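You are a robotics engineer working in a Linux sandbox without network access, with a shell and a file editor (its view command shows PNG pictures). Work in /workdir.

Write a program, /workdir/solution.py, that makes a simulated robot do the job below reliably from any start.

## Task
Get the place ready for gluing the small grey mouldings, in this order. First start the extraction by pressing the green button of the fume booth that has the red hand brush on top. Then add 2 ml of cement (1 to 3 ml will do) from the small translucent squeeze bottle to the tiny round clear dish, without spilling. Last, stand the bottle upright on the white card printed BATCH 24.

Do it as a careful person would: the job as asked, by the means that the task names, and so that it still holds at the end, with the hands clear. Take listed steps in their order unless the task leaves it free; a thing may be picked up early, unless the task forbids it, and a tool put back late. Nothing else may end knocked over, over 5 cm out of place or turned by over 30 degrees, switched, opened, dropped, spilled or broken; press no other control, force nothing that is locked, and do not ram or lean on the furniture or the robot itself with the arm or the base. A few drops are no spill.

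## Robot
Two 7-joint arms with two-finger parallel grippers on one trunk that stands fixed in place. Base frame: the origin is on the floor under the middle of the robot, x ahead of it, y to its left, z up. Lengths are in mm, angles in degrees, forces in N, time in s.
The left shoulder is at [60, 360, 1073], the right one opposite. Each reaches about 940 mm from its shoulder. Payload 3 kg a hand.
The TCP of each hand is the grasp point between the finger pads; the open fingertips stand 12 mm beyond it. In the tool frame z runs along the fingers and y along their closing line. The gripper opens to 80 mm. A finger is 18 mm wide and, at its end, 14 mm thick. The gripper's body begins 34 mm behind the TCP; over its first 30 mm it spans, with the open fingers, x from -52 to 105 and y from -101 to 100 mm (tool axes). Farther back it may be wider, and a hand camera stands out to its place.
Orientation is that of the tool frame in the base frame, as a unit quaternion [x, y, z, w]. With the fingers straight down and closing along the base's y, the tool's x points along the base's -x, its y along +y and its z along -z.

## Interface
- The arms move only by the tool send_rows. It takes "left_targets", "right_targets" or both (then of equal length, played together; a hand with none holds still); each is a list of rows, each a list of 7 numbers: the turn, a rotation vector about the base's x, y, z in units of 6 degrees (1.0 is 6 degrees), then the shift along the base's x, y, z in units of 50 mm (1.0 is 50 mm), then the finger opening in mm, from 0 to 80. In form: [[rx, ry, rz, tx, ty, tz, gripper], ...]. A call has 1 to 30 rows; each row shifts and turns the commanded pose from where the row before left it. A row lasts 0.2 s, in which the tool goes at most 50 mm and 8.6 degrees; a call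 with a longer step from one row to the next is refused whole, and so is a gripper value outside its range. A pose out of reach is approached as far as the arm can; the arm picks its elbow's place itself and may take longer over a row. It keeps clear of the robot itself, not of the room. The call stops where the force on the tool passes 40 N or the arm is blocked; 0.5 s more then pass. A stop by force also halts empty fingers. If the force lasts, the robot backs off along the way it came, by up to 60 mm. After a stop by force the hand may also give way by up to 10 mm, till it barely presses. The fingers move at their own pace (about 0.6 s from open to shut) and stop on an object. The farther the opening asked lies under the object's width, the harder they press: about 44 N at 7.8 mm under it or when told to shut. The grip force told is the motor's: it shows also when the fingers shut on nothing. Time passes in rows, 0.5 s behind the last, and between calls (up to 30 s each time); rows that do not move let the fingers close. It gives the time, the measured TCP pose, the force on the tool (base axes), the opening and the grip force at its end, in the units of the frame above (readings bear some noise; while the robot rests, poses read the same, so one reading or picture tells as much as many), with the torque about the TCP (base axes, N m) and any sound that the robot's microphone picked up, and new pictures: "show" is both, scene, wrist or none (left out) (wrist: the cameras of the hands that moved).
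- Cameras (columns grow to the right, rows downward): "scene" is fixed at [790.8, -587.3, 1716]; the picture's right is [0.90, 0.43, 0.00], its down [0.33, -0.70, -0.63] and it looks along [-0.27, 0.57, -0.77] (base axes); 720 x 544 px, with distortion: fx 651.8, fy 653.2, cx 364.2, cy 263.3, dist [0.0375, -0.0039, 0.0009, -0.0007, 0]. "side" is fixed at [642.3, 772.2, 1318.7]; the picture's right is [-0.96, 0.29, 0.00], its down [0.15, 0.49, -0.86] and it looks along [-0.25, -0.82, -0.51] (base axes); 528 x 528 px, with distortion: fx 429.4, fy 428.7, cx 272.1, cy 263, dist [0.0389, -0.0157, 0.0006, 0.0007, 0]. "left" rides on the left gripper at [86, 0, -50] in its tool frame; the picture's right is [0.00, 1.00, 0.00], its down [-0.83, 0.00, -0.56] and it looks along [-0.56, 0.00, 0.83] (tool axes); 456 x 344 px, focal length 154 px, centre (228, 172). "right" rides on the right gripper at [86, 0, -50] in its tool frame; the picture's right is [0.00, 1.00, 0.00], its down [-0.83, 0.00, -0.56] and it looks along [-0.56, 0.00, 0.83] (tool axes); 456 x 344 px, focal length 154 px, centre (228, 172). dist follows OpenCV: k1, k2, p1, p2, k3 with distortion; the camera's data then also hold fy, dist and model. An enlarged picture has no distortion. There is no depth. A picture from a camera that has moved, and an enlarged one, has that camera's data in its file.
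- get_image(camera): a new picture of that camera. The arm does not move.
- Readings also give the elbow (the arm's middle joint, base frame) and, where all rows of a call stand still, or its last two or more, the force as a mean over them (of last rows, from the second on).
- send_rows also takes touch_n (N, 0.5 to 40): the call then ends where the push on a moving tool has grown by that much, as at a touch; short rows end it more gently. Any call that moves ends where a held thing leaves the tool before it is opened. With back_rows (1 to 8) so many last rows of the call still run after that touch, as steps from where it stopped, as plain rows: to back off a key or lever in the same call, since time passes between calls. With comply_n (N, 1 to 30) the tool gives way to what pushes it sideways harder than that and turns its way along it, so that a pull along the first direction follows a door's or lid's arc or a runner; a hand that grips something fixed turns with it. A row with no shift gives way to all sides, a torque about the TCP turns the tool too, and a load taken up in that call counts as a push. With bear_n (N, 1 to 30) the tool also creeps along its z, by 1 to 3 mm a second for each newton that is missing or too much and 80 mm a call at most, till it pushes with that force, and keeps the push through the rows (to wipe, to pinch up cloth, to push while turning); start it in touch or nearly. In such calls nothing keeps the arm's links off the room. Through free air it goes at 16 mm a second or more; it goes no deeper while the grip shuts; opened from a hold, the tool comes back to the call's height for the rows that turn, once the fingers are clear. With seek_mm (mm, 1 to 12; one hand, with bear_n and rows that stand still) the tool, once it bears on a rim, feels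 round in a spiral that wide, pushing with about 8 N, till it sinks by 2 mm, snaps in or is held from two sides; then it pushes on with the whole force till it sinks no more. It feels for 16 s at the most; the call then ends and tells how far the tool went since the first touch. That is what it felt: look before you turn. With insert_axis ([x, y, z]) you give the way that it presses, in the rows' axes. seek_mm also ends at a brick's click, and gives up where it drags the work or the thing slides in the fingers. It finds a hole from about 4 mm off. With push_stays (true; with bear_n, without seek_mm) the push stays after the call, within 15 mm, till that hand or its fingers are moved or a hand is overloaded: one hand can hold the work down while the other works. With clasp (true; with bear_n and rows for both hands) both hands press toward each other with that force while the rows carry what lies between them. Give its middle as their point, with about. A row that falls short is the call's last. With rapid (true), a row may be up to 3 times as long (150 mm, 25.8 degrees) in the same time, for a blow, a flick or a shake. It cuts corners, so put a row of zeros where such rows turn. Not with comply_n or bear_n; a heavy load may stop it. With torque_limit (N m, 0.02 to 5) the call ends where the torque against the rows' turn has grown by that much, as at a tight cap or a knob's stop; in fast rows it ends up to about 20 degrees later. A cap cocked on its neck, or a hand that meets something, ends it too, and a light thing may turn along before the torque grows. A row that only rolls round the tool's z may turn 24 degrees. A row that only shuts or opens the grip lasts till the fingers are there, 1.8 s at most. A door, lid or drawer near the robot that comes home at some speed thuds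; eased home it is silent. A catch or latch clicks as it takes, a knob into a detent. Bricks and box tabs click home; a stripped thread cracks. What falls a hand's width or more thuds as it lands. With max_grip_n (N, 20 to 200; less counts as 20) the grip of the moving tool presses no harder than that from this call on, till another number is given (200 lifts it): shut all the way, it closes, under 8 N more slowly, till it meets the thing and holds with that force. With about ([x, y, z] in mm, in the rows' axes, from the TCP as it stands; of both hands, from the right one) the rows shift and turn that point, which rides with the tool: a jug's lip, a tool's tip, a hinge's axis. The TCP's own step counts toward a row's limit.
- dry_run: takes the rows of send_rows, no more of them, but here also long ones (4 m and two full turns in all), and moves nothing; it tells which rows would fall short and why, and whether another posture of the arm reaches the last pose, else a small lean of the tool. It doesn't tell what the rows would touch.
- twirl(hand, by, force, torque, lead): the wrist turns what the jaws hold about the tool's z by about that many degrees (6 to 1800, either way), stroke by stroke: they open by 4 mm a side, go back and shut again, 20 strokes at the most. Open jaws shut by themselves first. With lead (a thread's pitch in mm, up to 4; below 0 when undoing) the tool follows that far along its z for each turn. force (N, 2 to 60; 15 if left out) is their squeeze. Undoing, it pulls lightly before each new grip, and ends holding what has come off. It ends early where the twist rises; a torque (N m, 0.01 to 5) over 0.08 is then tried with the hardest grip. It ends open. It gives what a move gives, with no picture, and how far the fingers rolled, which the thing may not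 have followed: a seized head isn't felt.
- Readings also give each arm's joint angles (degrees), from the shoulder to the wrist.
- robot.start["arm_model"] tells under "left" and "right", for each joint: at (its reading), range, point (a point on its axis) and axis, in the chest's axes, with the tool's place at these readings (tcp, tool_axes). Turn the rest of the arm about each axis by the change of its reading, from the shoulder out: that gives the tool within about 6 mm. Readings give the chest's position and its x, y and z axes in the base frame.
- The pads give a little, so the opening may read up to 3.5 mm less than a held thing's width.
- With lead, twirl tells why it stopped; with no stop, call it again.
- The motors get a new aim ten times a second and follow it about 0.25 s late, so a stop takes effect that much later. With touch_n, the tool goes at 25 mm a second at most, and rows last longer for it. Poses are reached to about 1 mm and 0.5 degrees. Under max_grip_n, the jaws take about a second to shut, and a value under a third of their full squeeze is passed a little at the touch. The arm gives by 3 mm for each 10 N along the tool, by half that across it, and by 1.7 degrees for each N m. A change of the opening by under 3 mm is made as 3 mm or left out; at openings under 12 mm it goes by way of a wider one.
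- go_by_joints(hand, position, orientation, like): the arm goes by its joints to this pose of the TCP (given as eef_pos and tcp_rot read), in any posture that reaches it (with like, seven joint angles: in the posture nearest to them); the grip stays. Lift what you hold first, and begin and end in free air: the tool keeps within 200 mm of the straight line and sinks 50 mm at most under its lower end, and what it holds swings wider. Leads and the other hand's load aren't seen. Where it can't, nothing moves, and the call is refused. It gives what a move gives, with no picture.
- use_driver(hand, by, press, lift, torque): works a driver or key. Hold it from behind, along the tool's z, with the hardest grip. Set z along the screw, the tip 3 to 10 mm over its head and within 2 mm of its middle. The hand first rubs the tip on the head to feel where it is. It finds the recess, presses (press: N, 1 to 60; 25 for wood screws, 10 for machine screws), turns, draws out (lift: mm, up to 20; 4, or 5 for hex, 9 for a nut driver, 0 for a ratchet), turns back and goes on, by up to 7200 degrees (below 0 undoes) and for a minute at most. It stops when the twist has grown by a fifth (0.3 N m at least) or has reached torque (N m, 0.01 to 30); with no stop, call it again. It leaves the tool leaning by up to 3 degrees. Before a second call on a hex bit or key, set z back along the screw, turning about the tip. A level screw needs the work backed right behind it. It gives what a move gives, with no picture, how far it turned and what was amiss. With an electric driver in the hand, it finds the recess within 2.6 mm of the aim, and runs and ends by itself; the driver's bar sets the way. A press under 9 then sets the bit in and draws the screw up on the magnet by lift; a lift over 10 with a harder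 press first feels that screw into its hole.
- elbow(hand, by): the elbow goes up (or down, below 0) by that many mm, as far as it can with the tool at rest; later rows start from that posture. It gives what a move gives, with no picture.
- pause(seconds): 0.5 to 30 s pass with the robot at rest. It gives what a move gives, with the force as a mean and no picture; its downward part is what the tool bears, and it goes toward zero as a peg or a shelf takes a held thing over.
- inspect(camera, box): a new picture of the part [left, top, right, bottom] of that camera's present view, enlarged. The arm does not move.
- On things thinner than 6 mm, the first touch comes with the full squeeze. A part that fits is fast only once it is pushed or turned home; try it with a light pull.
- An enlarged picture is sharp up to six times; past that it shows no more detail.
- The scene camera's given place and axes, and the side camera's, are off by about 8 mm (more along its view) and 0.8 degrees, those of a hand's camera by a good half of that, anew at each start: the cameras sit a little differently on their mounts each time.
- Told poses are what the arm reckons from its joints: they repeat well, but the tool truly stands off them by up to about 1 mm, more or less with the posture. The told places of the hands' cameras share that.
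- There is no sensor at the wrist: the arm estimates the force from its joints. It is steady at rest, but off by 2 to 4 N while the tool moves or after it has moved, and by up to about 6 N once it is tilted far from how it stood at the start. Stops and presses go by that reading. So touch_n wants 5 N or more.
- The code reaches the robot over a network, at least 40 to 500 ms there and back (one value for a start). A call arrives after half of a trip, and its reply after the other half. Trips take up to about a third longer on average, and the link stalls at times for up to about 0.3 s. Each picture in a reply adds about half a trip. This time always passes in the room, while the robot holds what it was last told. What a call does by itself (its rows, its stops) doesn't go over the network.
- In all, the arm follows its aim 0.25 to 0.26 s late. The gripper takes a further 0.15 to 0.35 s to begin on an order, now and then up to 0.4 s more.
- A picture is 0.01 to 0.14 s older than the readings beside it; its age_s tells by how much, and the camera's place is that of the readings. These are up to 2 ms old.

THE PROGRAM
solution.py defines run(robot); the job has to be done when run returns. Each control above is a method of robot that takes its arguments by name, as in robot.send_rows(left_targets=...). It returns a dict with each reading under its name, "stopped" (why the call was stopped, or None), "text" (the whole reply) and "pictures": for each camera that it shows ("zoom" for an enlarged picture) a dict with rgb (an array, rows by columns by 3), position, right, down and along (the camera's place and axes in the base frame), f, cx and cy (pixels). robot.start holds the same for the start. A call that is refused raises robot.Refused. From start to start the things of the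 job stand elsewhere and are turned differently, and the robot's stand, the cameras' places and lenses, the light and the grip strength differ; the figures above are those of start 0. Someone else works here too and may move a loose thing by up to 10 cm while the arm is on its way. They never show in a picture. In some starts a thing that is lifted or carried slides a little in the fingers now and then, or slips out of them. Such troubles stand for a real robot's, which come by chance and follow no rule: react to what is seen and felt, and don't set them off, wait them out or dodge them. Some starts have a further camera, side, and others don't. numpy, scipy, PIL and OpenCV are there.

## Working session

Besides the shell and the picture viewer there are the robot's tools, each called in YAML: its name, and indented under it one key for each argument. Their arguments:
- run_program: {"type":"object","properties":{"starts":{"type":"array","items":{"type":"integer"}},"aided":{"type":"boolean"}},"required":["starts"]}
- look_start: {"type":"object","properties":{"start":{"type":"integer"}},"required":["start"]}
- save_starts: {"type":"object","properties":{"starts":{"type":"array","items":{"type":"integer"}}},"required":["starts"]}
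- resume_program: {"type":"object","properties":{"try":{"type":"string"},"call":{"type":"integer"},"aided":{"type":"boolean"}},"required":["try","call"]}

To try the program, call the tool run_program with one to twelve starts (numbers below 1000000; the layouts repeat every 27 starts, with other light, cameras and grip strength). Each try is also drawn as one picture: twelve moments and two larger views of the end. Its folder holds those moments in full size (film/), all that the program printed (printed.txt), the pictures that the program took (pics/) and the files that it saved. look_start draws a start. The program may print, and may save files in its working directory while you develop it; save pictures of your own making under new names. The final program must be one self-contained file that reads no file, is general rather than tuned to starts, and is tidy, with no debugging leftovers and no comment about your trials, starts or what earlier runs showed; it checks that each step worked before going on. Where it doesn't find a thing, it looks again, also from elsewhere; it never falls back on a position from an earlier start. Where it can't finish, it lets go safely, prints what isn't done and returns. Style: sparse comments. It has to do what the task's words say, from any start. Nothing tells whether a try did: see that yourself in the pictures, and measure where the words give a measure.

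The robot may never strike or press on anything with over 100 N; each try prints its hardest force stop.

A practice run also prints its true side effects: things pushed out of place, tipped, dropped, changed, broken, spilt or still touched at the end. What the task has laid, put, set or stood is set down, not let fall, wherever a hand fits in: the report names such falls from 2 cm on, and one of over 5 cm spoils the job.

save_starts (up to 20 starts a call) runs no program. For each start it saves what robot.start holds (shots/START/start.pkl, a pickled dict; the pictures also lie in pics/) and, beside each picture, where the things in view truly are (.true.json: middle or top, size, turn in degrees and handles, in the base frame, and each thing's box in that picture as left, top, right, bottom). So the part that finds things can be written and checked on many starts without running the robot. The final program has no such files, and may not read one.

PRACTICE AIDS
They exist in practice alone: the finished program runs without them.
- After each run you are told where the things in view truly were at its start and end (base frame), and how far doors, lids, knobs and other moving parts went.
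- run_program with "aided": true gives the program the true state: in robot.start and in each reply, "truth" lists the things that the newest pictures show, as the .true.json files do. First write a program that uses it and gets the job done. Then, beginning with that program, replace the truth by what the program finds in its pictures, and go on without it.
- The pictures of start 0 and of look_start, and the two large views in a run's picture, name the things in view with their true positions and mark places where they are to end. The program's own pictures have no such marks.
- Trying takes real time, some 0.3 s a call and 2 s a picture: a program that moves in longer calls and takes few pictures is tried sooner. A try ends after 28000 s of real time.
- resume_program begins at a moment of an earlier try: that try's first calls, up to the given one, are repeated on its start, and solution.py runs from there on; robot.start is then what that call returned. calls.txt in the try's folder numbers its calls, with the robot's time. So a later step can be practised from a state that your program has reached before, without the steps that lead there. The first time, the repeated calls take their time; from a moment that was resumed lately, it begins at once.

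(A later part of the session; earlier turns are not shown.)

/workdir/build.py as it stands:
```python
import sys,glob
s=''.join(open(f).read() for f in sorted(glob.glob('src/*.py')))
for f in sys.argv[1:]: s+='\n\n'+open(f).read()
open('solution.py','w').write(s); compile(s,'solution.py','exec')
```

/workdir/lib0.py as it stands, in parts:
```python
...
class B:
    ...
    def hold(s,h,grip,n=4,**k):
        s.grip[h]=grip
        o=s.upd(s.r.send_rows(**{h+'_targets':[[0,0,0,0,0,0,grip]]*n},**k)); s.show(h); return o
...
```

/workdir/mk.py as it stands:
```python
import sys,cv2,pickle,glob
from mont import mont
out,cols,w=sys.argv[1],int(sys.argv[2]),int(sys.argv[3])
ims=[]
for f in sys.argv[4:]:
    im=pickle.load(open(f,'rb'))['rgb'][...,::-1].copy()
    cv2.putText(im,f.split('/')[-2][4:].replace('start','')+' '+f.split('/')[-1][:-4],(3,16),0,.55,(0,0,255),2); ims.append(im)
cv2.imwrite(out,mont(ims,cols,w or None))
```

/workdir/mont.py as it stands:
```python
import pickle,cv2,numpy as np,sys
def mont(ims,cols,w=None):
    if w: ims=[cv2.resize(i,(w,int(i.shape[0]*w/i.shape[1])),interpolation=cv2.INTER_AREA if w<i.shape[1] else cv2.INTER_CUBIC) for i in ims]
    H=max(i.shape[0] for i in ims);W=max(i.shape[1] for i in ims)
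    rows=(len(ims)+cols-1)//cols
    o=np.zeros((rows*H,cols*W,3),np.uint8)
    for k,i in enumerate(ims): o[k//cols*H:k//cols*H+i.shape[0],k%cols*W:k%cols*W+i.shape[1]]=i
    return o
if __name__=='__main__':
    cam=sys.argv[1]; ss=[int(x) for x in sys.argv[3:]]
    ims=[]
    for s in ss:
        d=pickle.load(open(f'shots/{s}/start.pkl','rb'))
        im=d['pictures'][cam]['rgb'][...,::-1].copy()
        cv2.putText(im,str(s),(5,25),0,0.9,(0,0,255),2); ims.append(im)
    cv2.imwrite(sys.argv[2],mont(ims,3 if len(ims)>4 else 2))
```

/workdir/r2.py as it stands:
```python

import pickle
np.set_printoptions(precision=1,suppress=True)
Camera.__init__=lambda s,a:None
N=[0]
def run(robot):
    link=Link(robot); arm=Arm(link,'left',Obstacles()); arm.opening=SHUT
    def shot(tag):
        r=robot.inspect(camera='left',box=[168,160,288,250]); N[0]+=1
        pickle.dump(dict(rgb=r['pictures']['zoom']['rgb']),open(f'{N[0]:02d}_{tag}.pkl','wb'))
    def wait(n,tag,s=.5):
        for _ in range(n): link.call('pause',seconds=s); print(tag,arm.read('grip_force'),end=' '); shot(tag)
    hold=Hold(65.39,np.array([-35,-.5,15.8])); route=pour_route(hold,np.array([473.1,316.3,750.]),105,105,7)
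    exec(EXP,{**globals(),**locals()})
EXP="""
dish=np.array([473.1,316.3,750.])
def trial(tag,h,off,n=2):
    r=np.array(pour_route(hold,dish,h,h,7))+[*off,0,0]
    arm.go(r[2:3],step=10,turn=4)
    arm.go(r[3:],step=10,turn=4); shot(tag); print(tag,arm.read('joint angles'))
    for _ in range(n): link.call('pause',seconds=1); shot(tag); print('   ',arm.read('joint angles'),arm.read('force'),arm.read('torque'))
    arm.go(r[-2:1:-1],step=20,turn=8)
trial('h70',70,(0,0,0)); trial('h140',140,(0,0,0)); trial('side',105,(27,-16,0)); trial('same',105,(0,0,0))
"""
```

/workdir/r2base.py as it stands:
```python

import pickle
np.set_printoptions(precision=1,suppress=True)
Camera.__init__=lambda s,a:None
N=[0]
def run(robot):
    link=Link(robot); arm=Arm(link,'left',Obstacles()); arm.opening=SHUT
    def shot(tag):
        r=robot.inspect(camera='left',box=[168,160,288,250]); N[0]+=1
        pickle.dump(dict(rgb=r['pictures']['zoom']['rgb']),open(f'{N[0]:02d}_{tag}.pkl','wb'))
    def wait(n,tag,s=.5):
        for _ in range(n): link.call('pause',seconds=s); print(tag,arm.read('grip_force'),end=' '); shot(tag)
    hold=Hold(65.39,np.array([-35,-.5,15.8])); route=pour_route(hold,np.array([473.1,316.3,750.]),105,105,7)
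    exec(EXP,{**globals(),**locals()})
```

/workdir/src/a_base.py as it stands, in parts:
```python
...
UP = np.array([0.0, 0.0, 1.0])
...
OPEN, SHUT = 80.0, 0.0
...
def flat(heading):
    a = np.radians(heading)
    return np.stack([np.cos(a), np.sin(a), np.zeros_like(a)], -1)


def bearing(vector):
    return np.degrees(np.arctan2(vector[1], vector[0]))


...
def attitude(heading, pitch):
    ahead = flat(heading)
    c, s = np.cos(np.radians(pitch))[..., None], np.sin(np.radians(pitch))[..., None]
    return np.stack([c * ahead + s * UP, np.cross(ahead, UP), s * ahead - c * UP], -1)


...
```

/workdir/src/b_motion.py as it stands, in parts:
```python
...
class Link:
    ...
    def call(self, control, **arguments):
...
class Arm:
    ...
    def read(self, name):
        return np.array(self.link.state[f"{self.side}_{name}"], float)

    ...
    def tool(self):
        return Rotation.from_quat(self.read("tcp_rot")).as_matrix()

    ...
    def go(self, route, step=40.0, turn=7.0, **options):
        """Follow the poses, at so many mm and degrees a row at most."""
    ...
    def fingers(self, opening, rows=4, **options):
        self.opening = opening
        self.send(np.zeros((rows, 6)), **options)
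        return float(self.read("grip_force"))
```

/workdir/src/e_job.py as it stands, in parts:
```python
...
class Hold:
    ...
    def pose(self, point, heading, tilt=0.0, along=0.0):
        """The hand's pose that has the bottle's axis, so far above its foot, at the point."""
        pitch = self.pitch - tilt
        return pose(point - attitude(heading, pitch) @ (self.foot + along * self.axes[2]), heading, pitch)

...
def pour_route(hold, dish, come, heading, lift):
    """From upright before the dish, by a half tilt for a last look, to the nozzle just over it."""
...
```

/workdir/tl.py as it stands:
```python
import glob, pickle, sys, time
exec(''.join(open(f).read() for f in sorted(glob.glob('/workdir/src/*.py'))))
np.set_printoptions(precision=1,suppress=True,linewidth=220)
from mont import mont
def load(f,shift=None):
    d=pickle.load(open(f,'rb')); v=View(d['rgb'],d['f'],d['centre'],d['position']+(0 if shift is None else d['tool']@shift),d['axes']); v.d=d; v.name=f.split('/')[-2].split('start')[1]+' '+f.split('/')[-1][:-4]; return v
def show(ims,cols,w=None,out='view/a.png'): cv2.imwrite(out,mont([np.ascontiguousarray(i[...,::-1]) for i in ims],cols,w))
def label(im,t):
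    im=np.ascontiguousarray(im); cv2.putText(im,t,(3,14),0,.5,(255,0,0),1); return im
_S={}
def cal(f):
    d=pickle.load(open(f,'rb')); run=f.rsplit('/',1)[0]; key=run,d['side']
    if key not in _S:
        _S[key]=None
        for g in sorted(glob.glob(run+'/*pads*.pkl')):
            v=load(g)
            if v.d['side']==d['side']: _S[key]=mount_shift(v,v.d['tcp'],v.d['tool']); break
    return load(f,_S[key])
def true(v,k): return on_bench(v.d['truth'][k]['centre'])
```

resume_program:
  try: "023_start83"
  call: 54

```text
start 83: the program ran to its end; ended at 146 s after 32 calls; force stops 0; side effects: glue bottle tipped; harm booked: pinch n (glue bottle, law squeeze: 0.0 to 18.5); spilled 10 ml or g; glue bottle is still touched; something was spilt; picture: runs/032_start83/film.png
truly, at the start (base frame, mm): green start button of the left fume booth middle [844.0, -213.0, 898.0], slid to -0.0 (shut 0.0, open 4.0); squeeze bottle of plastic cement middle [562.0, 254.0, 791.0], turned 67.0 degrees; clear cement dish middle [473.0, 316.0, 753.0], turned -9.0 degrees; batch card middle [364.0, 299.0, 751.0], turned 97.0 degrees; cone peg middle [586.0, 204.0, 752.0], turned 150.0 degrees; cone peg middle [606.0, 220.0, 752.0], turned -70.0 degrees; cone peg middle [602.0, 201.0, 752.0], turned 160.0 degrees; cone peg middle [620.0, 221.0, 752.0], turned 10.0 degrees; cone peg middle [594.0, 187.0, 752.0], turned -30.0 degrees; plain-headed moulding middle [650.0, 277.0, 754.0], turned -65.0 degrees; cone peg middle [586.0, 173.0, 752.0], turned 70.0 degrees; small moulding middle [661.0, 351.0, 752.0], turned -90.0 degrees; cone peg middle [615.0, 195.0, 752.0], turned -10.0 degrees; cone peg middle [632.0, 208.0, 752.0], turned -120.0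 degrees; cone peg middle [607.0, 181.0, 752.0], turned 25.0 degrees; small moulding middle [674.0, 333.0, 752.0], turned -40.0 degrees
truly, at the end (base frame, mm): green start button of the left fume booth middle [844.0, -213.0, 898.0], slid to -0.0 (shut 0.0, open 4.0); squeeze bottle of plastic cement middle [483.0, 281.0, 813.0], turned -113.0 degrees; clear cement dish middle [473.0, 316.0, 753.0], turned -9.0 degrees; batch card middle [364.0, 299.0, 751.0], turned 97.0 degrees; cone peg middle [586.0, 204.0, 752.0], turned 150.0 degrees; cone peg middle [606.0, 220.0, 752.0], turned -70.0 degrees; cone peg middle [602.0, 201.0, 752.0], turned 160.0 degrees; cone peg middle [594.0, 187.0, 752.0], turned -30.0 degrees; cone peg middle [620.0, 221.0, 752.0], turned 10.0 degrees; cone peg middle [586.0, 173.0, 752.0], turned 70.0 degrees; cone peg middle [615.0, 195.0, 752.0], turned -10.0 degrees; cone peg middle [607.0, 181.0, 752.0], turned 25.0 degrees; cone peg middle [632.0, 208.0, 752.0], turned -120.0 degrees; plain-headed moulding middle [650.0, 277.0, 754.0], turned -65.0 degrees; cone peg middle [609.0, 163.0, 752.0], turned -140.0 degrees; cone peg middle [630.0, 192.0, 752.0], turned 110.0 degrees
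truly, parts that move: green start button of the left fume booth slides from 0 (shut) to 4 (open) mm: -0 at the start, -0 to -0 on the way, -0 at the end
h70 [ -64.6   42.7   57.2  145.2    0.3   30.6 -119.4]
    [ -64.5   42.7   57.2  145.2    0.3   30.5 -119.4] [-1.1 -0.4  0.2] [ 0.1 -0.1  0.1]
    [ -64.5   42.7   57.2  145.2    0.3   30.5 -119.4] [-1.1 -0.5  0.3] [ 0.1 -0.1  0.1]
h140 [-52.9  47.7  48.  155.1  -3.6 -32.5 -59.4]
    [-52.9  47.7  47.7 155.   -4.  -32.5 -59.1] [ 0.6  0.2 -1.3] [-0.1 -0.1  0.1]
    [-52.9  47.7  47.7 155.   -4.  -32.5 -59.1] [ 0.7  0.2 -1.3] [-0.1 -0.1  0.1]
side [ -57.8   45.6   60.2  145.4   38.2    3.3 -122. ]
    [ -57.7   45.5   60.2  145.4   38.2    3.3 -121.9] [ 0.4  0.3 -1.5] [-0.   0.   0.1]
    [ -57.7   45.5   60.2  145.4   38.2    3.3 -121.9] [ 0.4  0.3 -1.5] [-0.   0.   0.1]
same [ -55.2   37.4   58.5  146.2   65.2    9.3 -144.3]
    [ -55.2   37.4   58.4  146.1   65.2    9.3 -144.2] [-0.3  0.2 -0.6] [ 0.1 -0.1  0.2]
    [ -55.2   37.4   58.4  146.1   65.2    9.3 -144.2] [-0.2  0.2 -0.5] [ 0.1 -0.1  0.2]
```

```bash
cd /workdir && python mk.py view/a.png 3 400 runs/032_start83/*.pkl
```

```text
(no output)
```

View /workdir/view/a.png

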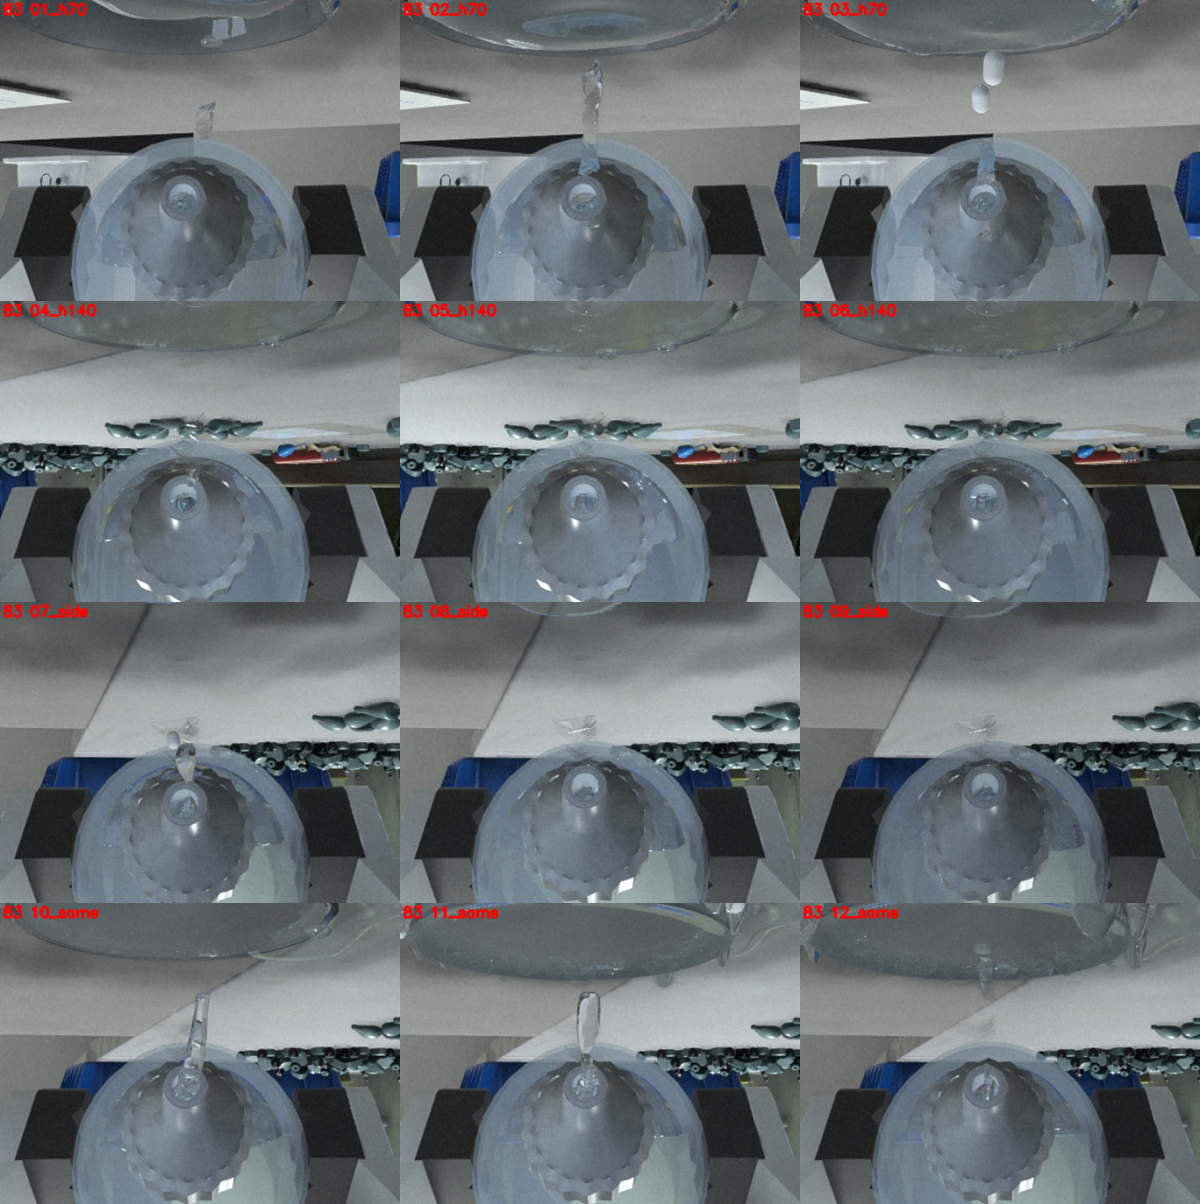

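```bash
cd /workdir && cp r2base.py r2.py && cat >> r2.py <<'EOF'
EXP="""
dish=np.array([473.1,316.3,750.])
r=np.array(pour_route(hold,dish,105,105,7))
d=np.array([27,-16,0,0,0.])
arm.go(r[2:]+d,step=10,turn=4); shot('s1'); link.call('pause',seconds=1); shot('s1')
for s in (.75,.5,.25,0,0,-.3,-.6,-1,-1.5,-2):
    arm.go([r[-1]+s*d],step=20); shot('s%.2f'%s); print(s,link.state['time'],arm.read('grip_force'),end='| ')
"""
EOF
python build.py r2.py
```

```text
(no output)
```

resume_program:
  try: "023_start83"
  call: 54

```text
start 83: the program ran to its end; ended at 111 s after 24 calls; force stops 0; side effects: glue bottle tipped; harm booked: pinch n (glue bottle, law squeeze: 0.0 to 17.1); glue bottle is still touched; something was spilt; picture: runs/033_start83/film.png
truly, at the start (base frame, mm): green start button of the left fume booth middle [844.0, -213.0, 898.0], slid to -0.0 (shut 0.0, open 4.0); squeeze bottle of plastic cement middle [562.0, 254.0, 791.0], turned 67.0 degrees; clear cement dish middle [473.0, 316.0, 753.0], turned -9.0 degrees; batch card middle [364.0, 299.0, 751.0], turned 97.0 degrees; cone peg middle [586.0, 204.0, 752.0], turned 150.0 degrees; cone peg middle [606.0, 220.0, 752.0], turned -70.0 degrees; cone peg middle [602.0, 201.0, 752.0], turned 160.0 degrees; cone peg middle [620.0, 221.0, 752.0], turned 10.0 degrees; cone peg middle [594.0, 187.0, 752.0], turned -30.0 degrees; plain-headed moulding middle [650.0, 277.0, 754.0], turned -65.0 degrees; cone peg middle [586.0, 173.0, 752.0], turned 70.0 degrees; small moulding middle [661.0, 351.0, 752.0], turned -90.0 degrees; cone peg middle [615.0, 195.0, 752.0], turned -10.0 degrees; cone peg middle [632.0, 208.0, 752.0], turned -120.0 degrees; cone peg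 middle [607.0, 181.0, 752.0], turned 25.0 degrees; small moulding middle [674.0, 333.0, 752.0], turned -40.0 degrees
truly, at the end (base frame, mm): green start button of the left fume booth middle [844.0, -213.0, 898.0], slid to -0.0 (shut 0.0, open 4.0); squeeze bottle of plastic cement middle [432.0, 299.0, 787.0], turned 173.0 degrees; clear cement dish middle [473.0, 316.0, 753.0], turned -9.0 degrees; batch card middle [364.0, 299.0, 751.0], turned 97.0 degrees; cone peg middle [586.0, 204.0, 752.0], turned 150.0 degrees; cone peg middle [606.0, 220.0, 752.0], turned -70.0 degrees; cone peg middle [602.0, 201.0, 752.0], turned 160.0 degrees; cone peg middle [594.0, 187.0, 752.0], turned -30.0 degrees; cone peg middle [586.0, 173.0, 752.0], turned 70.0 degrees; cone peg middle [620.0, 221.0, 752.0], turned 10.0 degrees; cone peg middle [615.0, 195.0, 752.0], turned -10.0 degrees; cone peg middle [607.0, 181.0, 752.0], turned 25.0 degrees; cone peg middle [632.0, 208.0, 752.0], turned -120.0 degrees; plain-headed moulding middle [650.0, 277.0, 754.0], turned -65.0 degrees; cone peg middle [630.0, 192.0, 752.0], turned 110.0 degrees; small moulding middle [661.0, 351.0, 752.0], turned -90.0 degrees
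truly, parts that move: green start button of the left fume booth slides from 0 (shut) to 4 (open) mm: -0 at the start, -0 to -0 on the way, -0 at the end
0.75 103.1 18.3| 0.5 103.9 18.0| 0.25 104.9 18.2| 0 105.8 17.5| 0 106.6 18.4| -0.3 107.4 17.8| -0.6 108.3 18.0| -1 109.1 18.0| -1.5 110.0 17.9| -2 110.8 18.4|
```

```bash
cd /workdir && python mk.py view/a.png 4 340 runs/033_start83/*.pkl
```

```text
(no output)
```

View /workdir/view/a.png

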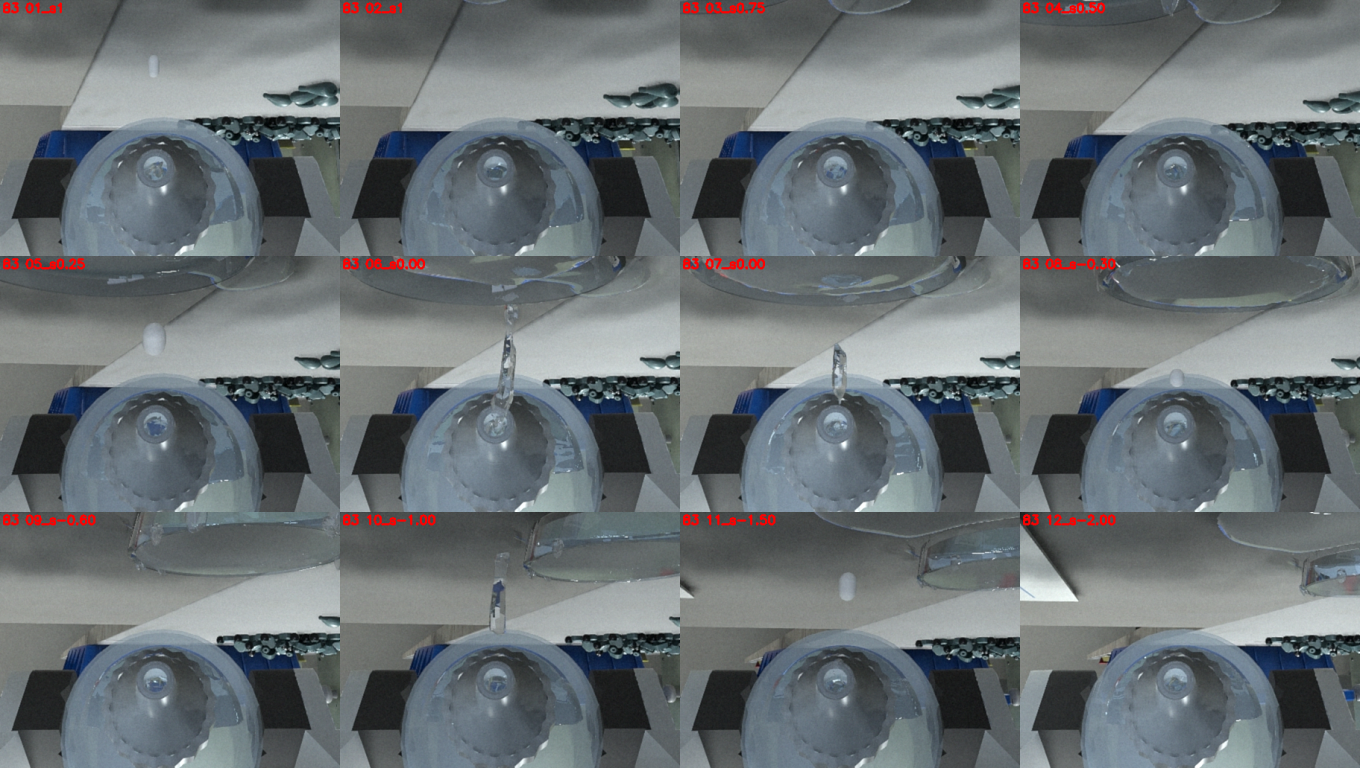

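```bash
cd /workdir && cp r2base.py r2.py && cat >> r2.py <<'EOF'
EXP="""
dish=np.array([473.1,316.3,750.])
r=np.array(pour_route(hold,dish,105,105,7))
arm.go(r[2:5],step=10,turn=4)
for depth in (.6,1.1,1.6):
    print('depth',depth,arm.fingers(41.4-depth,5),arm.read('opening'))
    arm.go(r[5:],step=10,turn=8); shot('d%.1f'%depth); wait(3,'d%.1f'%depth)
    arm.go(r[-2:3:-1],step=20,turn=8); arm.fingers(SHUT,8)
"""
EOF
python build.py r2.py
```

```text
(no output)
```

resume_program:
  try: "023_start83"
  call: 54

```text
start 83: the program ran to its end; ended at 130 s after 34 calls; force stops 0; side effects: glue bottle tipped; harm booked: pinch n (glue bottle, law squeeze: 0.0 to 18.3); spilled 10 ml or g; glue bottle is still touched; something was spilt; picture: runs/034_start83/film.png
truly, at the start (base frame, mm): green start button of the left fume booth middle [844.0, -213.0, 898.0], slid to -0.0 (shut 0.0, open 4.0); squeeze bottle of plastic cement middle [562.0, 254.0, 791.0], turned 67.0 degrees; clear cement dish middle [473.0, 316.0, 753.0], turned -9.0 degrees; batch card middle [364.0, 299.0, 751.0], turned 97.0 degrees; cone peg middle [586.0, 204.0, 752.0], turned 150.0 degrees; cone peg middle [606.0, 220.0, 752.0], turned -70.0 degrees; cone peg middle [602.0, 201.0, 752.0], turned 160.0 degrees; cone peg middle [620.0, 221.0, 752.0], turned 10.0 degrees; cone peg middle [594.0, 187.0, 752.0], turned -30.0 degrees; plain-headed moulding middle [650.0, 277.0, 754.0], turned -65.0 degrees; cone peg middle [586.0, 173.0, 752.0], turned 70.0 degrees; small moulding middle [661.0, 351.0, 752.0], turned -90.0 degrees; cone peg middle [615.0, 195.0, 752.0], turned -10.0 degrees; cone peg middle [632.0, 208.0, 752.0], turned -120.0 degrees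; cone peg middle [607.0, 181.0, 752.0], turned 25.0 degrees; small moulding middle [674.0, 333.0, 752.0], turned -40.0 degrees
truly, at the end (base frame, mm): green start button of the left fume booth middle [844.0, -213.0, 898.0], slid to -0.0 (shut 0.0, open 4.0); squeeze bottle of plastic cement middle [487.0, 268.0, 807.0], turned -136.0 degrees; clear cement dish middle [473.0, 316.0, 753.0], turned -9.0 degrees; batch card middle [364.0, 299.0, 751.0], turned 97.0 degrees; cone peg middle [586.0, 204.0, 752.0], turned 150.0 degrees; cone peg middle [606.0, 220.0, 752.0], turned -70.0 degrees; cone peg middle [602.0, 201.0, 752.0], turned 160.0 degrees; cone peg middle [594.0, 187.0, 752.0], turned -30.0 degrees; cone peg middle [586.0, 173.0, 752.0], turned 70.0 degrees; cone peg middle [620.0, 221.0, 752.0], turned 10.0 degrees; cone peg middle [615.0, 195.0, 752.0], turned -10.0 degrees; cone peg middle [607.0, 181.0, 752.0], turned 25.0 degrees; cone peg middle [632.0, 208.0, 752.0], turned -120.0 degrees; cone peg middle [609.0, 163.0, 752.0], turned -140.0 degrees; cone peg middle [630.0, 192.0, 752.0], turned 110.0 degrees; plain-headed moulding middle [650.0, 277.0, 754.0], turned -65.0 degrees
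truly, parts that move: green start button of the left fume booth slides from 0 (shut) to 4 (open) mm: -0 at the start, -0 to -0 on the way, -0 at the end
depth 0.6 5.0 41.9
d0.6 4.8 d0.6 5.4 d0.6 5.2 depth 1.1 8.2 41.5
d1.1 8.1 d1.1 8.5 d1.1 8.4 depth 1.6 11.8 41.5
d1.6 11.0 d1.6 11.1 d1.6 11.1
```

```bash
cd /workdir && python mk.py view/a.png 4 340 runs/034_start83/*.pkl
```

```text
(no output)
```

View /workdir/view/a.png

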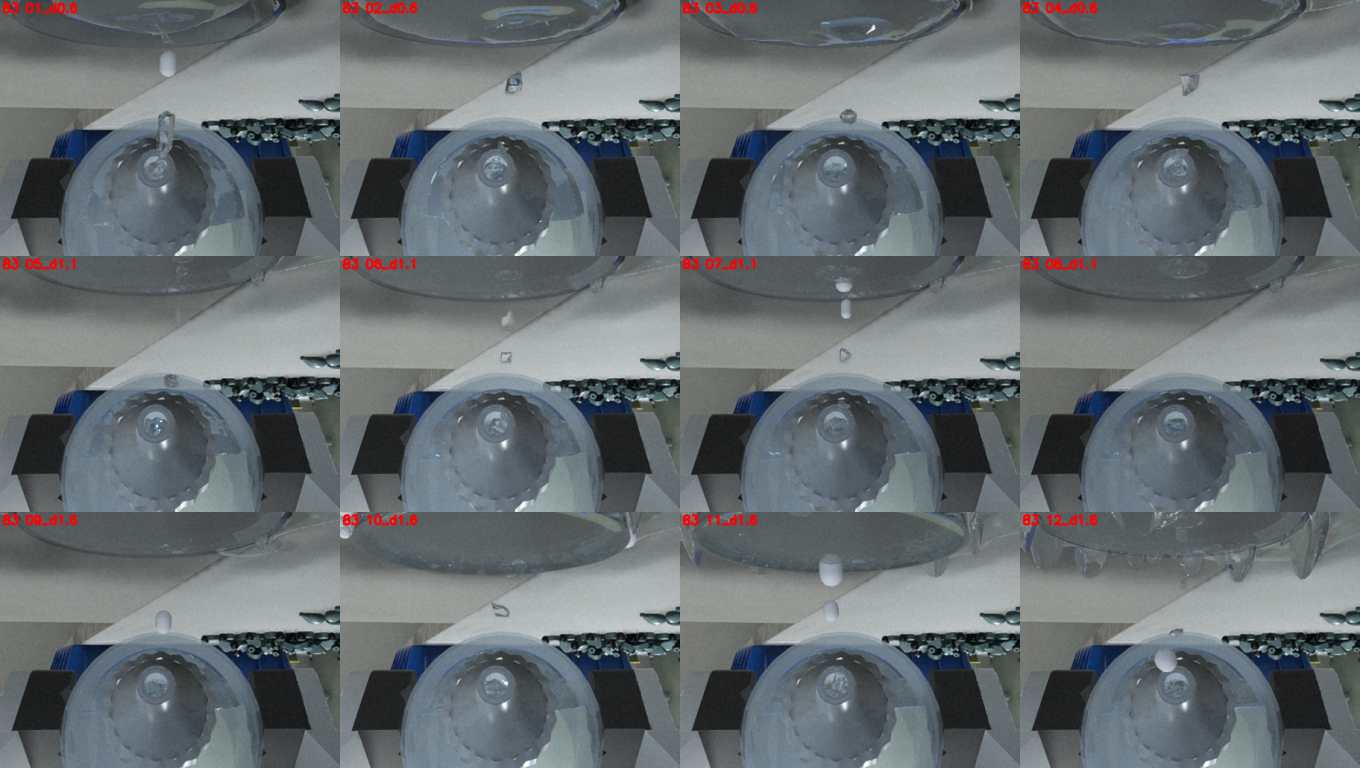

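```bash
cd /workdir && cat > t_pz.py <<'EOF'
from tl import *
import re
for f in sorted(glob.glob('runs/*/*_pour.pkl')):
    d=pickle.load(open(f,'rb')); x,y,z=d['tool'].T
    run=f.rsplit('/',1)[0]
    txt=open(run+'/printed.txt').read()
    lv=re.findall(r'LV [^|]*',txt); g=re.findall(r'given [^|]*',txt)
    print(run[5:], int(run.split('start')[1])%27, d['side'], d['tcp']-[0,0,750], 'h%.0f p%.1f'%(bearing([-y[1],y[0]]),np.degrees(np.arctan2(x[2],-z[2]))), lv, g)
EOF
python t_pz.py
```

```text
017_start0 0 left [492.4 108.3  32.4] h0 p-40.1 [] []
018_start28 1 left [642.3 368.9  30.8] h30 p-39.9 [] ['given 1.21\n cycle depth 2.46 low 9.7 high 19.0 19.0 given 2.24\nset [ 0.7 -0.2 40.7] 0 40.7 18.6\nset True [ 0.2 -0.4  2.2 -0.1 -0.1] [-3.2 -4.   1.1]\nshut on nothing 24.3\n']
018_start34 7 right [ 386.9 -192.7   31.9] h-90 p-40.0 [] ['given 1.25\n cycle depth 2.36 low 14.9 high 20.6 21.1 given 1.93\nset [-0.8  0.8 41. ] 1 40.6 21.0\nset True [ 0.1  0.4  2.6 -0.1  0.1] [1.4 2.5 2.4]\nshut on nothing 27.7\n']
018_start35 8 left [810.6 271.2  39.1] h-90 p-39.8 [] ['given 1.50\n cycle depth 4.10 low 13.3 high 20.1 20.5 given 2.29\nset [ 0.1  0.1 41.8] 0 41.4 20.3\nset True [-0.1  0.1  2.2 -0.2 -0.5] [ 1.1 -0.6 -1.4]\nshut on nothing 20.1\n']
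018_start38 11 left [526.  341.5  32.5] h45 p-40.3 [] ['given 1.08\n cycle depth 2.00 low 12.7 high 20.8 20.5 given 1.94\nset [ 2.8 -0.1 40.5] 3 40.6 20.8\nset True [ 0.3  1.1  6.8  0.3 -0. ] [ 1.1  2.3 -3.6]\nMOVED bottle [331. 387. 750.] [350. 397. 750.] 93.2\nshut on nothing 23.7\n']
018_start41 14 left [606.1 435.6  30.6] h30 p-39.9 [] ['given 1.14\n cycle depth 2.33 low 10.3 high 19.0 18.8 given 2.07\nset [-0.5 -0.6 41.7] 0 41.2 18.9\nset True [ 0.   0.1  2.4 -0.2 -0.3] [ 0.8 -0.3  1.2]\nshut on nothing 15.4\n']
018_start43 16 left [747.9 322.2  38.5] h75 p-39.8 [] ['given 1.00\n cycle depth 1.70 low 9.3 high 21.2 21.0 given 2.29\nset [-0.1  0.4 41.4] 1 40.6 21.3\nset True [ 0.5 -0.   2.   0.  -0. ] [-1.6  2.6  3.1]\nshut on nothing 34.1\n']
020_start55 1 left [640.3 368.5  40.2] h30 p-39.9 [] ['given 1.78']
020_start61 7 right [ 360.7 -194.9   31.4] h-60 p-39.9 [] ['given 1.54']
020_start68 14 left [604.4 433.   32.5] h30 p-39.3 [] ['given 1.86']
021_start57 3 left [720.1 342.4  38.1] h60 p-39.9 [] ['given 1.46']
021_start60 6 left [747.5 217.8  32. ] h45 p-39.6 [] ['given 1.99']
021_start62 8 left [809.4 272.8  30.9] h-89 p-39.8 [] ['given 1.85']
021_start70 16 left [761.2 315.4  38.4] h90 p-39.6 [] ['given 1.88']
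021_start77 23 left [726.  299.   38.4] h60 p-40.0 [] ['given 2.01']
021_start82 1 left [638.3 368.3  39.9] h30 p-38.7 [] ['given 1.69']
023_start77 23 left [725.4 299.5  39. ] h60 p-39.8 ['LV 3.2 6.0 2.03'] ['given 1.24/1.35']
023_start82 1 left [639.5 367.4  39. ] h30 p-39.5 ['LV None 4.6 None'] ['given 1.36/1.35']
023_start83 2 left [487.6 265.6  38.4] h105 p-40.5 ['LV 5.6 None None'] ['given 2.11/1.9']
023_start85 4 left [549.4 177.1  38.4] h-120 p-39.8 ['LV 4.6 None None'] ['given 1.96/1.9']
023_start86 5 left [585.6  82.3  31.7] h15 p-39.2 ['LV 4.3 6.8 1.82'] ['given 1.75/1.9']
023_start88 7 right [ 360.5 -195.3   30.9] h-60 p-39.2 ['LV 4.1 7.7 2.61'] ['given 1.92/1.9']
027_start83 2 left [487.6 265.4  37.5] h105 p-39.7 ['LV 4.8 None None'] ['given 1.83/1.9']
028_start110 2 left [488.8 263.6  37.6] h105 p-40.4 ['LV 5.6 None None'] ['given 2.32/1.9']
028_start56 2 left [487.7 263.   36.8] h105 p-39.7 ['LV 4.1 8.3 3.05'] ['given 1.94/1.9']
```

```bash
cd /workdir && cp r2base.py r2.py && cat >> r2.py <<'EOF'
EXP="""
dish=np.array([473.1,316.3,750.])
r=np.array(pour_route(hold,dish,105,105,7))
d=np.array([0,0,1,0,0.])
arm.go(r[2:]+6*d,step=10,turn=4); shot('z6')
for s in (5,4,3,2,1,-1,-2,-3,-4,-5,-6):
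    arm.go([r[-1]+s*d],step=20); shot('z%d'%s); print(s,arm.pose[:3],end='| ')
"""
EOF
python build.py r2.py
```

```text
(no output)
```

resume_program:
  try: "023_start83"
  call: 54

```text
start 83: the program ran to its end; ended at 109 s after 24 calls; force stops 0; side effects: glue bottle tipped; harm booked: pinch n (glue bottle, law squeeze: 0.0 to 17.1); glue bottle is still touched; something was spilt; picture: runs/035_start83/film.png
truly, at the start (base frame, mm): green start button of the left fume booth middle [844.0, -213.0, 898.0], slid to -0.0 (shut 0.0, open 4.0); squeeze bottle of plastic cement middle [562.0, 254.0, 791.0], turned 67.0 degrees; clear cement dish middle [473.0, 316.0, 753.0], turned -9.0 degrees; batch card middle [364.0, 299.0, 751.0], turned 97.0 degrees; cone peg middle [586.0, 204.0, 752.0], turned 150.0 degrees; cone peg middle [606.0, 220.0, 752.0], turned -70.0 degrees; cone peg middle [602.0, 201.0, 752.0], turned 160.0 degrees; cone peg middle [620.0, 221.0, 752.0], turned 10.0 degrees; cone peg middle [594.0, 187.0, 752.0], turned -30.0 degrees; plain-headed moulding middle [650.0, 277.0, 754.0], turned -65.0 degrees; cone peg middle [586.0, 173.0, 752.0], turned 70.0 degrees; small moulding middle [661.0, 351.0, 752.0], turned -90.0 degrees; cone peg middle [615.0, 195.0, 752.0], turned -10.0 degrees; cone peg middle [632.0, 208.0, 752.0], turned -120.0 degrees; cone peg middle [607.0, 181.0, 752.0], turned 25.0 degrees; small moulding middle [674.0, 333.0, 752.0], turned -40.0 degrees
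truly, at the end (base frame, mm): green start button of the left fume booth middle [844.0, -213.0, 898.0], slid to -0.0 (shut 0.0, open 4.0); squeeze bottle of plastic cement middle [486.0, 268.0, 780.0], turned 174.0 degrees; clear cement dish middle [473.0, 316.0, 753.0], turned -9.0 degrees; batch card middle [364.0, 299.0, 751.0], turned 97.0 degrees; cone peg middle [586.0, 204.0, 752.0], turned 150.0 degrees; cone peg middle [606.0, 220.0, 752.0], turned -70.0 degrees; cone peg middle [602.0, 201.0, 752.0], turned 160.0 degrees; cone peg middle [594.0, 187.0, 752.0], turned -30.0 degrees; cone peg middle [586.0, 173.0, 752.0], turned 70.0 degrees; cone peg middle [620.0, 221.0, 752.0], turned 10.0 degrees; cone peg middle [615.0, 195.0, 752.0], turned -10.0 degrees; cone peg middle [607.0, 181.0, 752.0], turned 25.0 degrees; cone peg middle [632.0, 208.0, 752.0], turned -120.0 degrees; cone peg middle [609.0, 163.0, 752.0], turned -140.0 degrees; cone peg middle [630.0, 192.0, 752.0], turned 110.0 degrees; plain-headed moulding middle [650.0, 277.0, 754.0], turned -65.0 degrees
truly, parts that move: green start button of the left fume booth slides from 0 (shut) to 4 (open) mm: -0 at the start, -0 to -0 on the way, -0 at the end
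5 [487.8 265.2 792.7]| 4 [486.9 265.2 791.7]| 3 [487.1 265.2 790.7]| 2 [487.  265.2 789.5]| 1 [488.  265.3 788.6]| -1 [487.3 265.4 785.9]| -2 [487.1 265.4 786. ]| -3 [486.7 265.7 784.5]| -4 [487.5 264.9 783.7]| -5 [487.9 265.  783.2]| -6 [486.6 266.1 780.9]|
```

```bash
cd /workdir && python mk.py view/a.png 4 300 runs/035_start83/*.pkl
```

```text
(no output)
```

View /workdir/view/a.png

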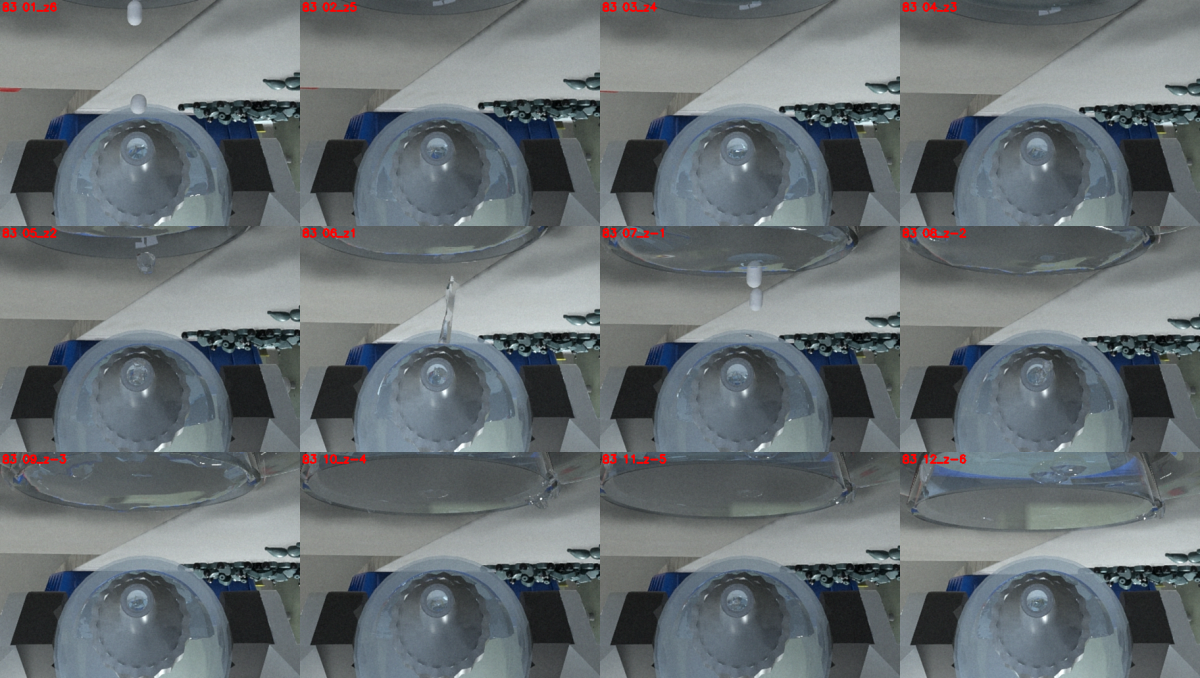

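```bash
cd /workdir && cp r2base.py r2.py && cat >> r2.py <<'EOF'
EXP="""
dish=np.array([473.1,316.3,750.])
r=np.array(pour_route(hold,dish,105,105,7))+[30,-10,0,0,0]
arm.go(r[2:]+[0,0,22,0,0],step=10,turn=4)
S=[]
pts=[(0,0,z) for z in range(21,-8,-1)]+[(x,0,.5) for x in range(0,26)]+[(25,-y,.5) for y in range(0,26)]
for p in pts:
    arm.go([r[-1]+[*p,0,0]],step=20)
    rgb=robot.inspect(camera='left',box=[168,160,288,250])['pictures']['zoom']['rgb']
    S.append((arm.read('eef_pos')+arm.tool@hold.tip,rgb))
pickle.dump(S,open('scan.pkl','wb'))
"""
EOF
python build.py r2.py
cat > t_scan.py <<'EOF'
import pickle,sys,cv2,numpy as np
S=pickle.load(open(sys.argv[1],'rb')); T=[]
for p,im in S:
    t=cv2.resize(im[10:250,170:256,::-1],(50,140),interpolation=cv2.INTER_AREA); t=np.vstack([np.zeros((36,50,3),np.uint8),t]); t[:,-1]=0
    for k in range(3): cv2.putText(t,'%.1f'%(p[k]-(750 if k==2 else 0)),(2,10+11*k),0,.36,(255,255,255),1)
    T.append(t)
n=27
T+=[T[0]*0]*(-len(T)%n)
cv2.imwrite('view/a.png',np.vstack([np.hstack(T[i:i+n]) for i in range(0,len(T),n)]))
EOF
```

```text
(no output)
```

resume_program:
  try: "023_start83"
  call: 54

```text
start 83: the program ran to its end; ended at 169 s after 163 calls; force stops 0; side effects: glue bottle tipped; harm booked: pinch n (glue bottle, law squeeze: 0.0 to 17.2); spilled 8 ml or g; glue bottle is still touched; something was spilt; picture: runs/036_start83/film.png
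truly, at the start (base frame, mm): green start button of the left fume booth middle [844.0, -213.0, 898.0], slid to -0.0 (shut 0.0, open 4.0); squeeze bottle of plastic cement middle [562.0, 254.0, 791.0], turned 67.0 degrees; clear cement dish middle [473.0, 316.0, 753.0], turned -9.0 degrees; batch card middle [364.0, 299.0, 751.0], turned 97.0 degrees; cone peg middle [586.0, 204.0, 752.0], turned 150.0 degrees; cone peg middle [606.0, 220.0, 752.0], turned -70.0 degrees; cone peg middle [602.0, 201.0, 752.0], turned 160.0 degrees; cone peg middle [620.0, 221.0, 752.0], turned 10.0 degrees; cone peg middle [594.0, 187.0, 752.0], turned -30.0 degrees; plain-headed moulding middle [650.0, 277.0, 754.0], turned -65.0 degrees; cone peg middle [586.0, 173.0, 752.0], turned 70.0 degrees; small moulding middle [661.0, 351.0, 752.0], turned -90.0 degrees; cone peg middle [615.0, 195.0, 752.0], turned -10.0 degrees; cone peg middle [632.0, 208.0, 752.0], turned -120.0 degrees; cone peg middle [607.0, 181.0, 752.0], turned 25.0 degrees; small moulding middle [674.0, 333.0, 752.0], turned -40.0 degrees
truly, at the end (base frame, mm): green start button of the left fume booth middle [844.0, -213.0, 898.0], slid to -0.0 (shut 0.0, open 4.0); squeeze bottle of plastic cement middle [542.0, 233.0, 788.0], turned 173.0 degrees; clear cement dish middle [473.0, 316.0, 753.0], turned -9.0 degrees; batch card middle [364.0, 299.0, 751.0], turned 97.0 degrees; cone peg middle [586.0, 204.0, 752.0], turned 150.0 degrees; cone peg middle [606.0, 220.0, 752.0], turned -70.0 degrees; cone peg middle [602.0, 201.0, 752.0], turned 160.0 degrees; cone peg middle [594.0, 187.0, 752.0], turned -30.0 degrees; cone peg middle [586.0, 173.0, 752.0], turned 70.0 degrees; cone peg middle [620.0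, 221.0, 752.0], turned 10.0 degrees; cone peg middle [615.0, 195.0, 752.0], turned -10.0 degrees; cone peg middle [607.0, 181.0, 752.0], turned 25.0 degrees; cone peg middle [632.0, 208.0, 752.0], turned -120.0 degrees; cone peg middle [609.0, 163.0, 752.0], turned -140.0 degrees; cone peg middle [630.0, 192.0, 752.0], turned 110.0 degrees; plain-headed moulding middle [650.0, 277.0, 754.0], turned -65.0 degrees
truly, parts that move: green start button of the left fume booth slides from 0 (shut) to 4 (open) mm: -0 at the start, -0 to -0 on the way, -0 at the end
```

```bash
cd /workdir && python t_scan.py runs/036_start83/scan.pkl
```

```text
(no output)
```

View /workdir/view/a.png

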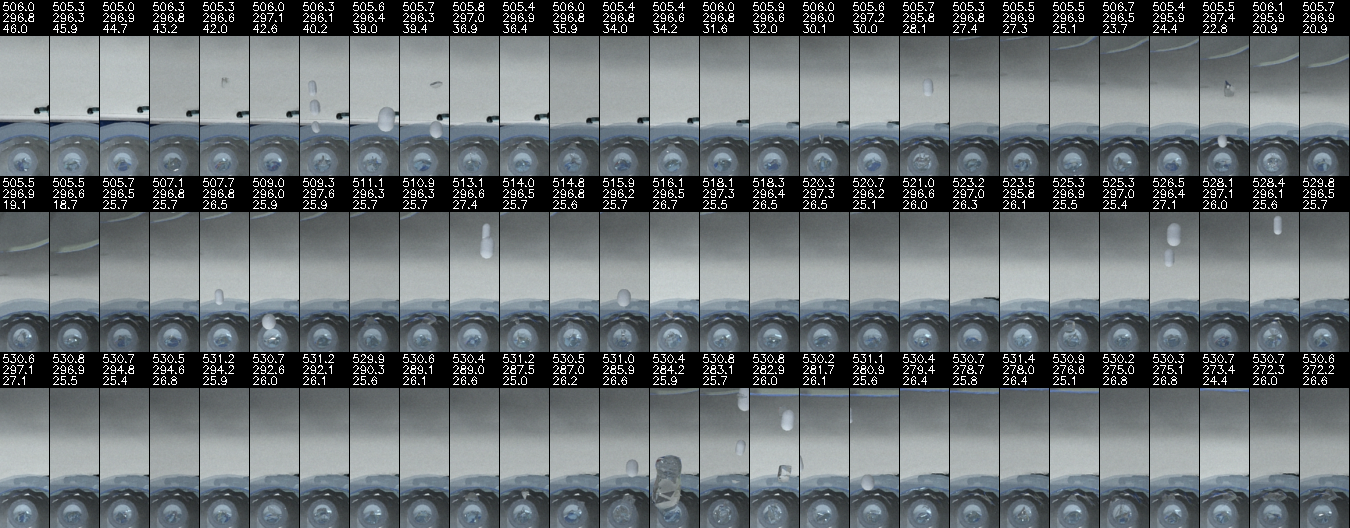

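```bash
cd /workdir && cat >> r2base.py <<'EOF'
def follow(arm,path,openings):
    path=np.array(path)
    tools = np.concatenate([arm.tool[None], attitude(path[:, 3], path[:, 4])])
    turns = Rotation.from_matrix(tools[1:] @ tools[:-1].transpose(0, 2, 1)).as_rotvec(degrees=True)
    shifts = np.diff(path[:, :3], axis=0, prepend=arm.read("eef_pos")[None])
    rows=np.c_[turns/6,shifts/50,openings]; arm.opening=openings[-1]
    return arm.link.call('send_rows',left_targets=rows.tolist())
def dip_path(hold,aim,h,lift,n):
    down=[hold.pose(aim+(z+lift)*UP,h,t,83) for t,z in ((80,50.5),(87,41),(94,32.5),(100.5,25))]
    ring=[hold.pose(aim+(18.5+lift)*UP-2.5*np.cos(a)*flat(h)+4.5*np.sin(a)*flat(h+90),h,106,83) for a in np.arange(n+1)*np.pi/3]
    return down,ring
def dips(arm,hold,aim,h,lift,n,count,depth):
    down,ring=dip_path(hold,aim,h,lift,n); tot=0
    arm.go(down[:1],step=10,turn=4)
    for k in range(count):
        e=arm.fingers(41.4-depth,5) if depth else float(arm.read('grip_force'))
        path=down[1:]+ring+down[::-1]
        follow(arm,path,[arm.opening]*4+[0.]*(len(path)-4)); f=float(arm.read('grip_force')); tot+=f-e
        print('%.1f>%.1f'%(e,f),end=' ')
    print('sum',tot)
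EOF
cp r2base.py r2.py && cat >> r2.py <<'EOF'
EXP="""
dish=np.array([503.1,306.3,750.])
r=np.array(pour_route(hold,dish,105,105,7))
arm.go(r[2:5],step=10,turn=4)
dips(arm,hold,dish-10*flat(105),105,7,6,10,1.8)
"""
EOF
python build.py r2.py
```

```text
(no output)
```

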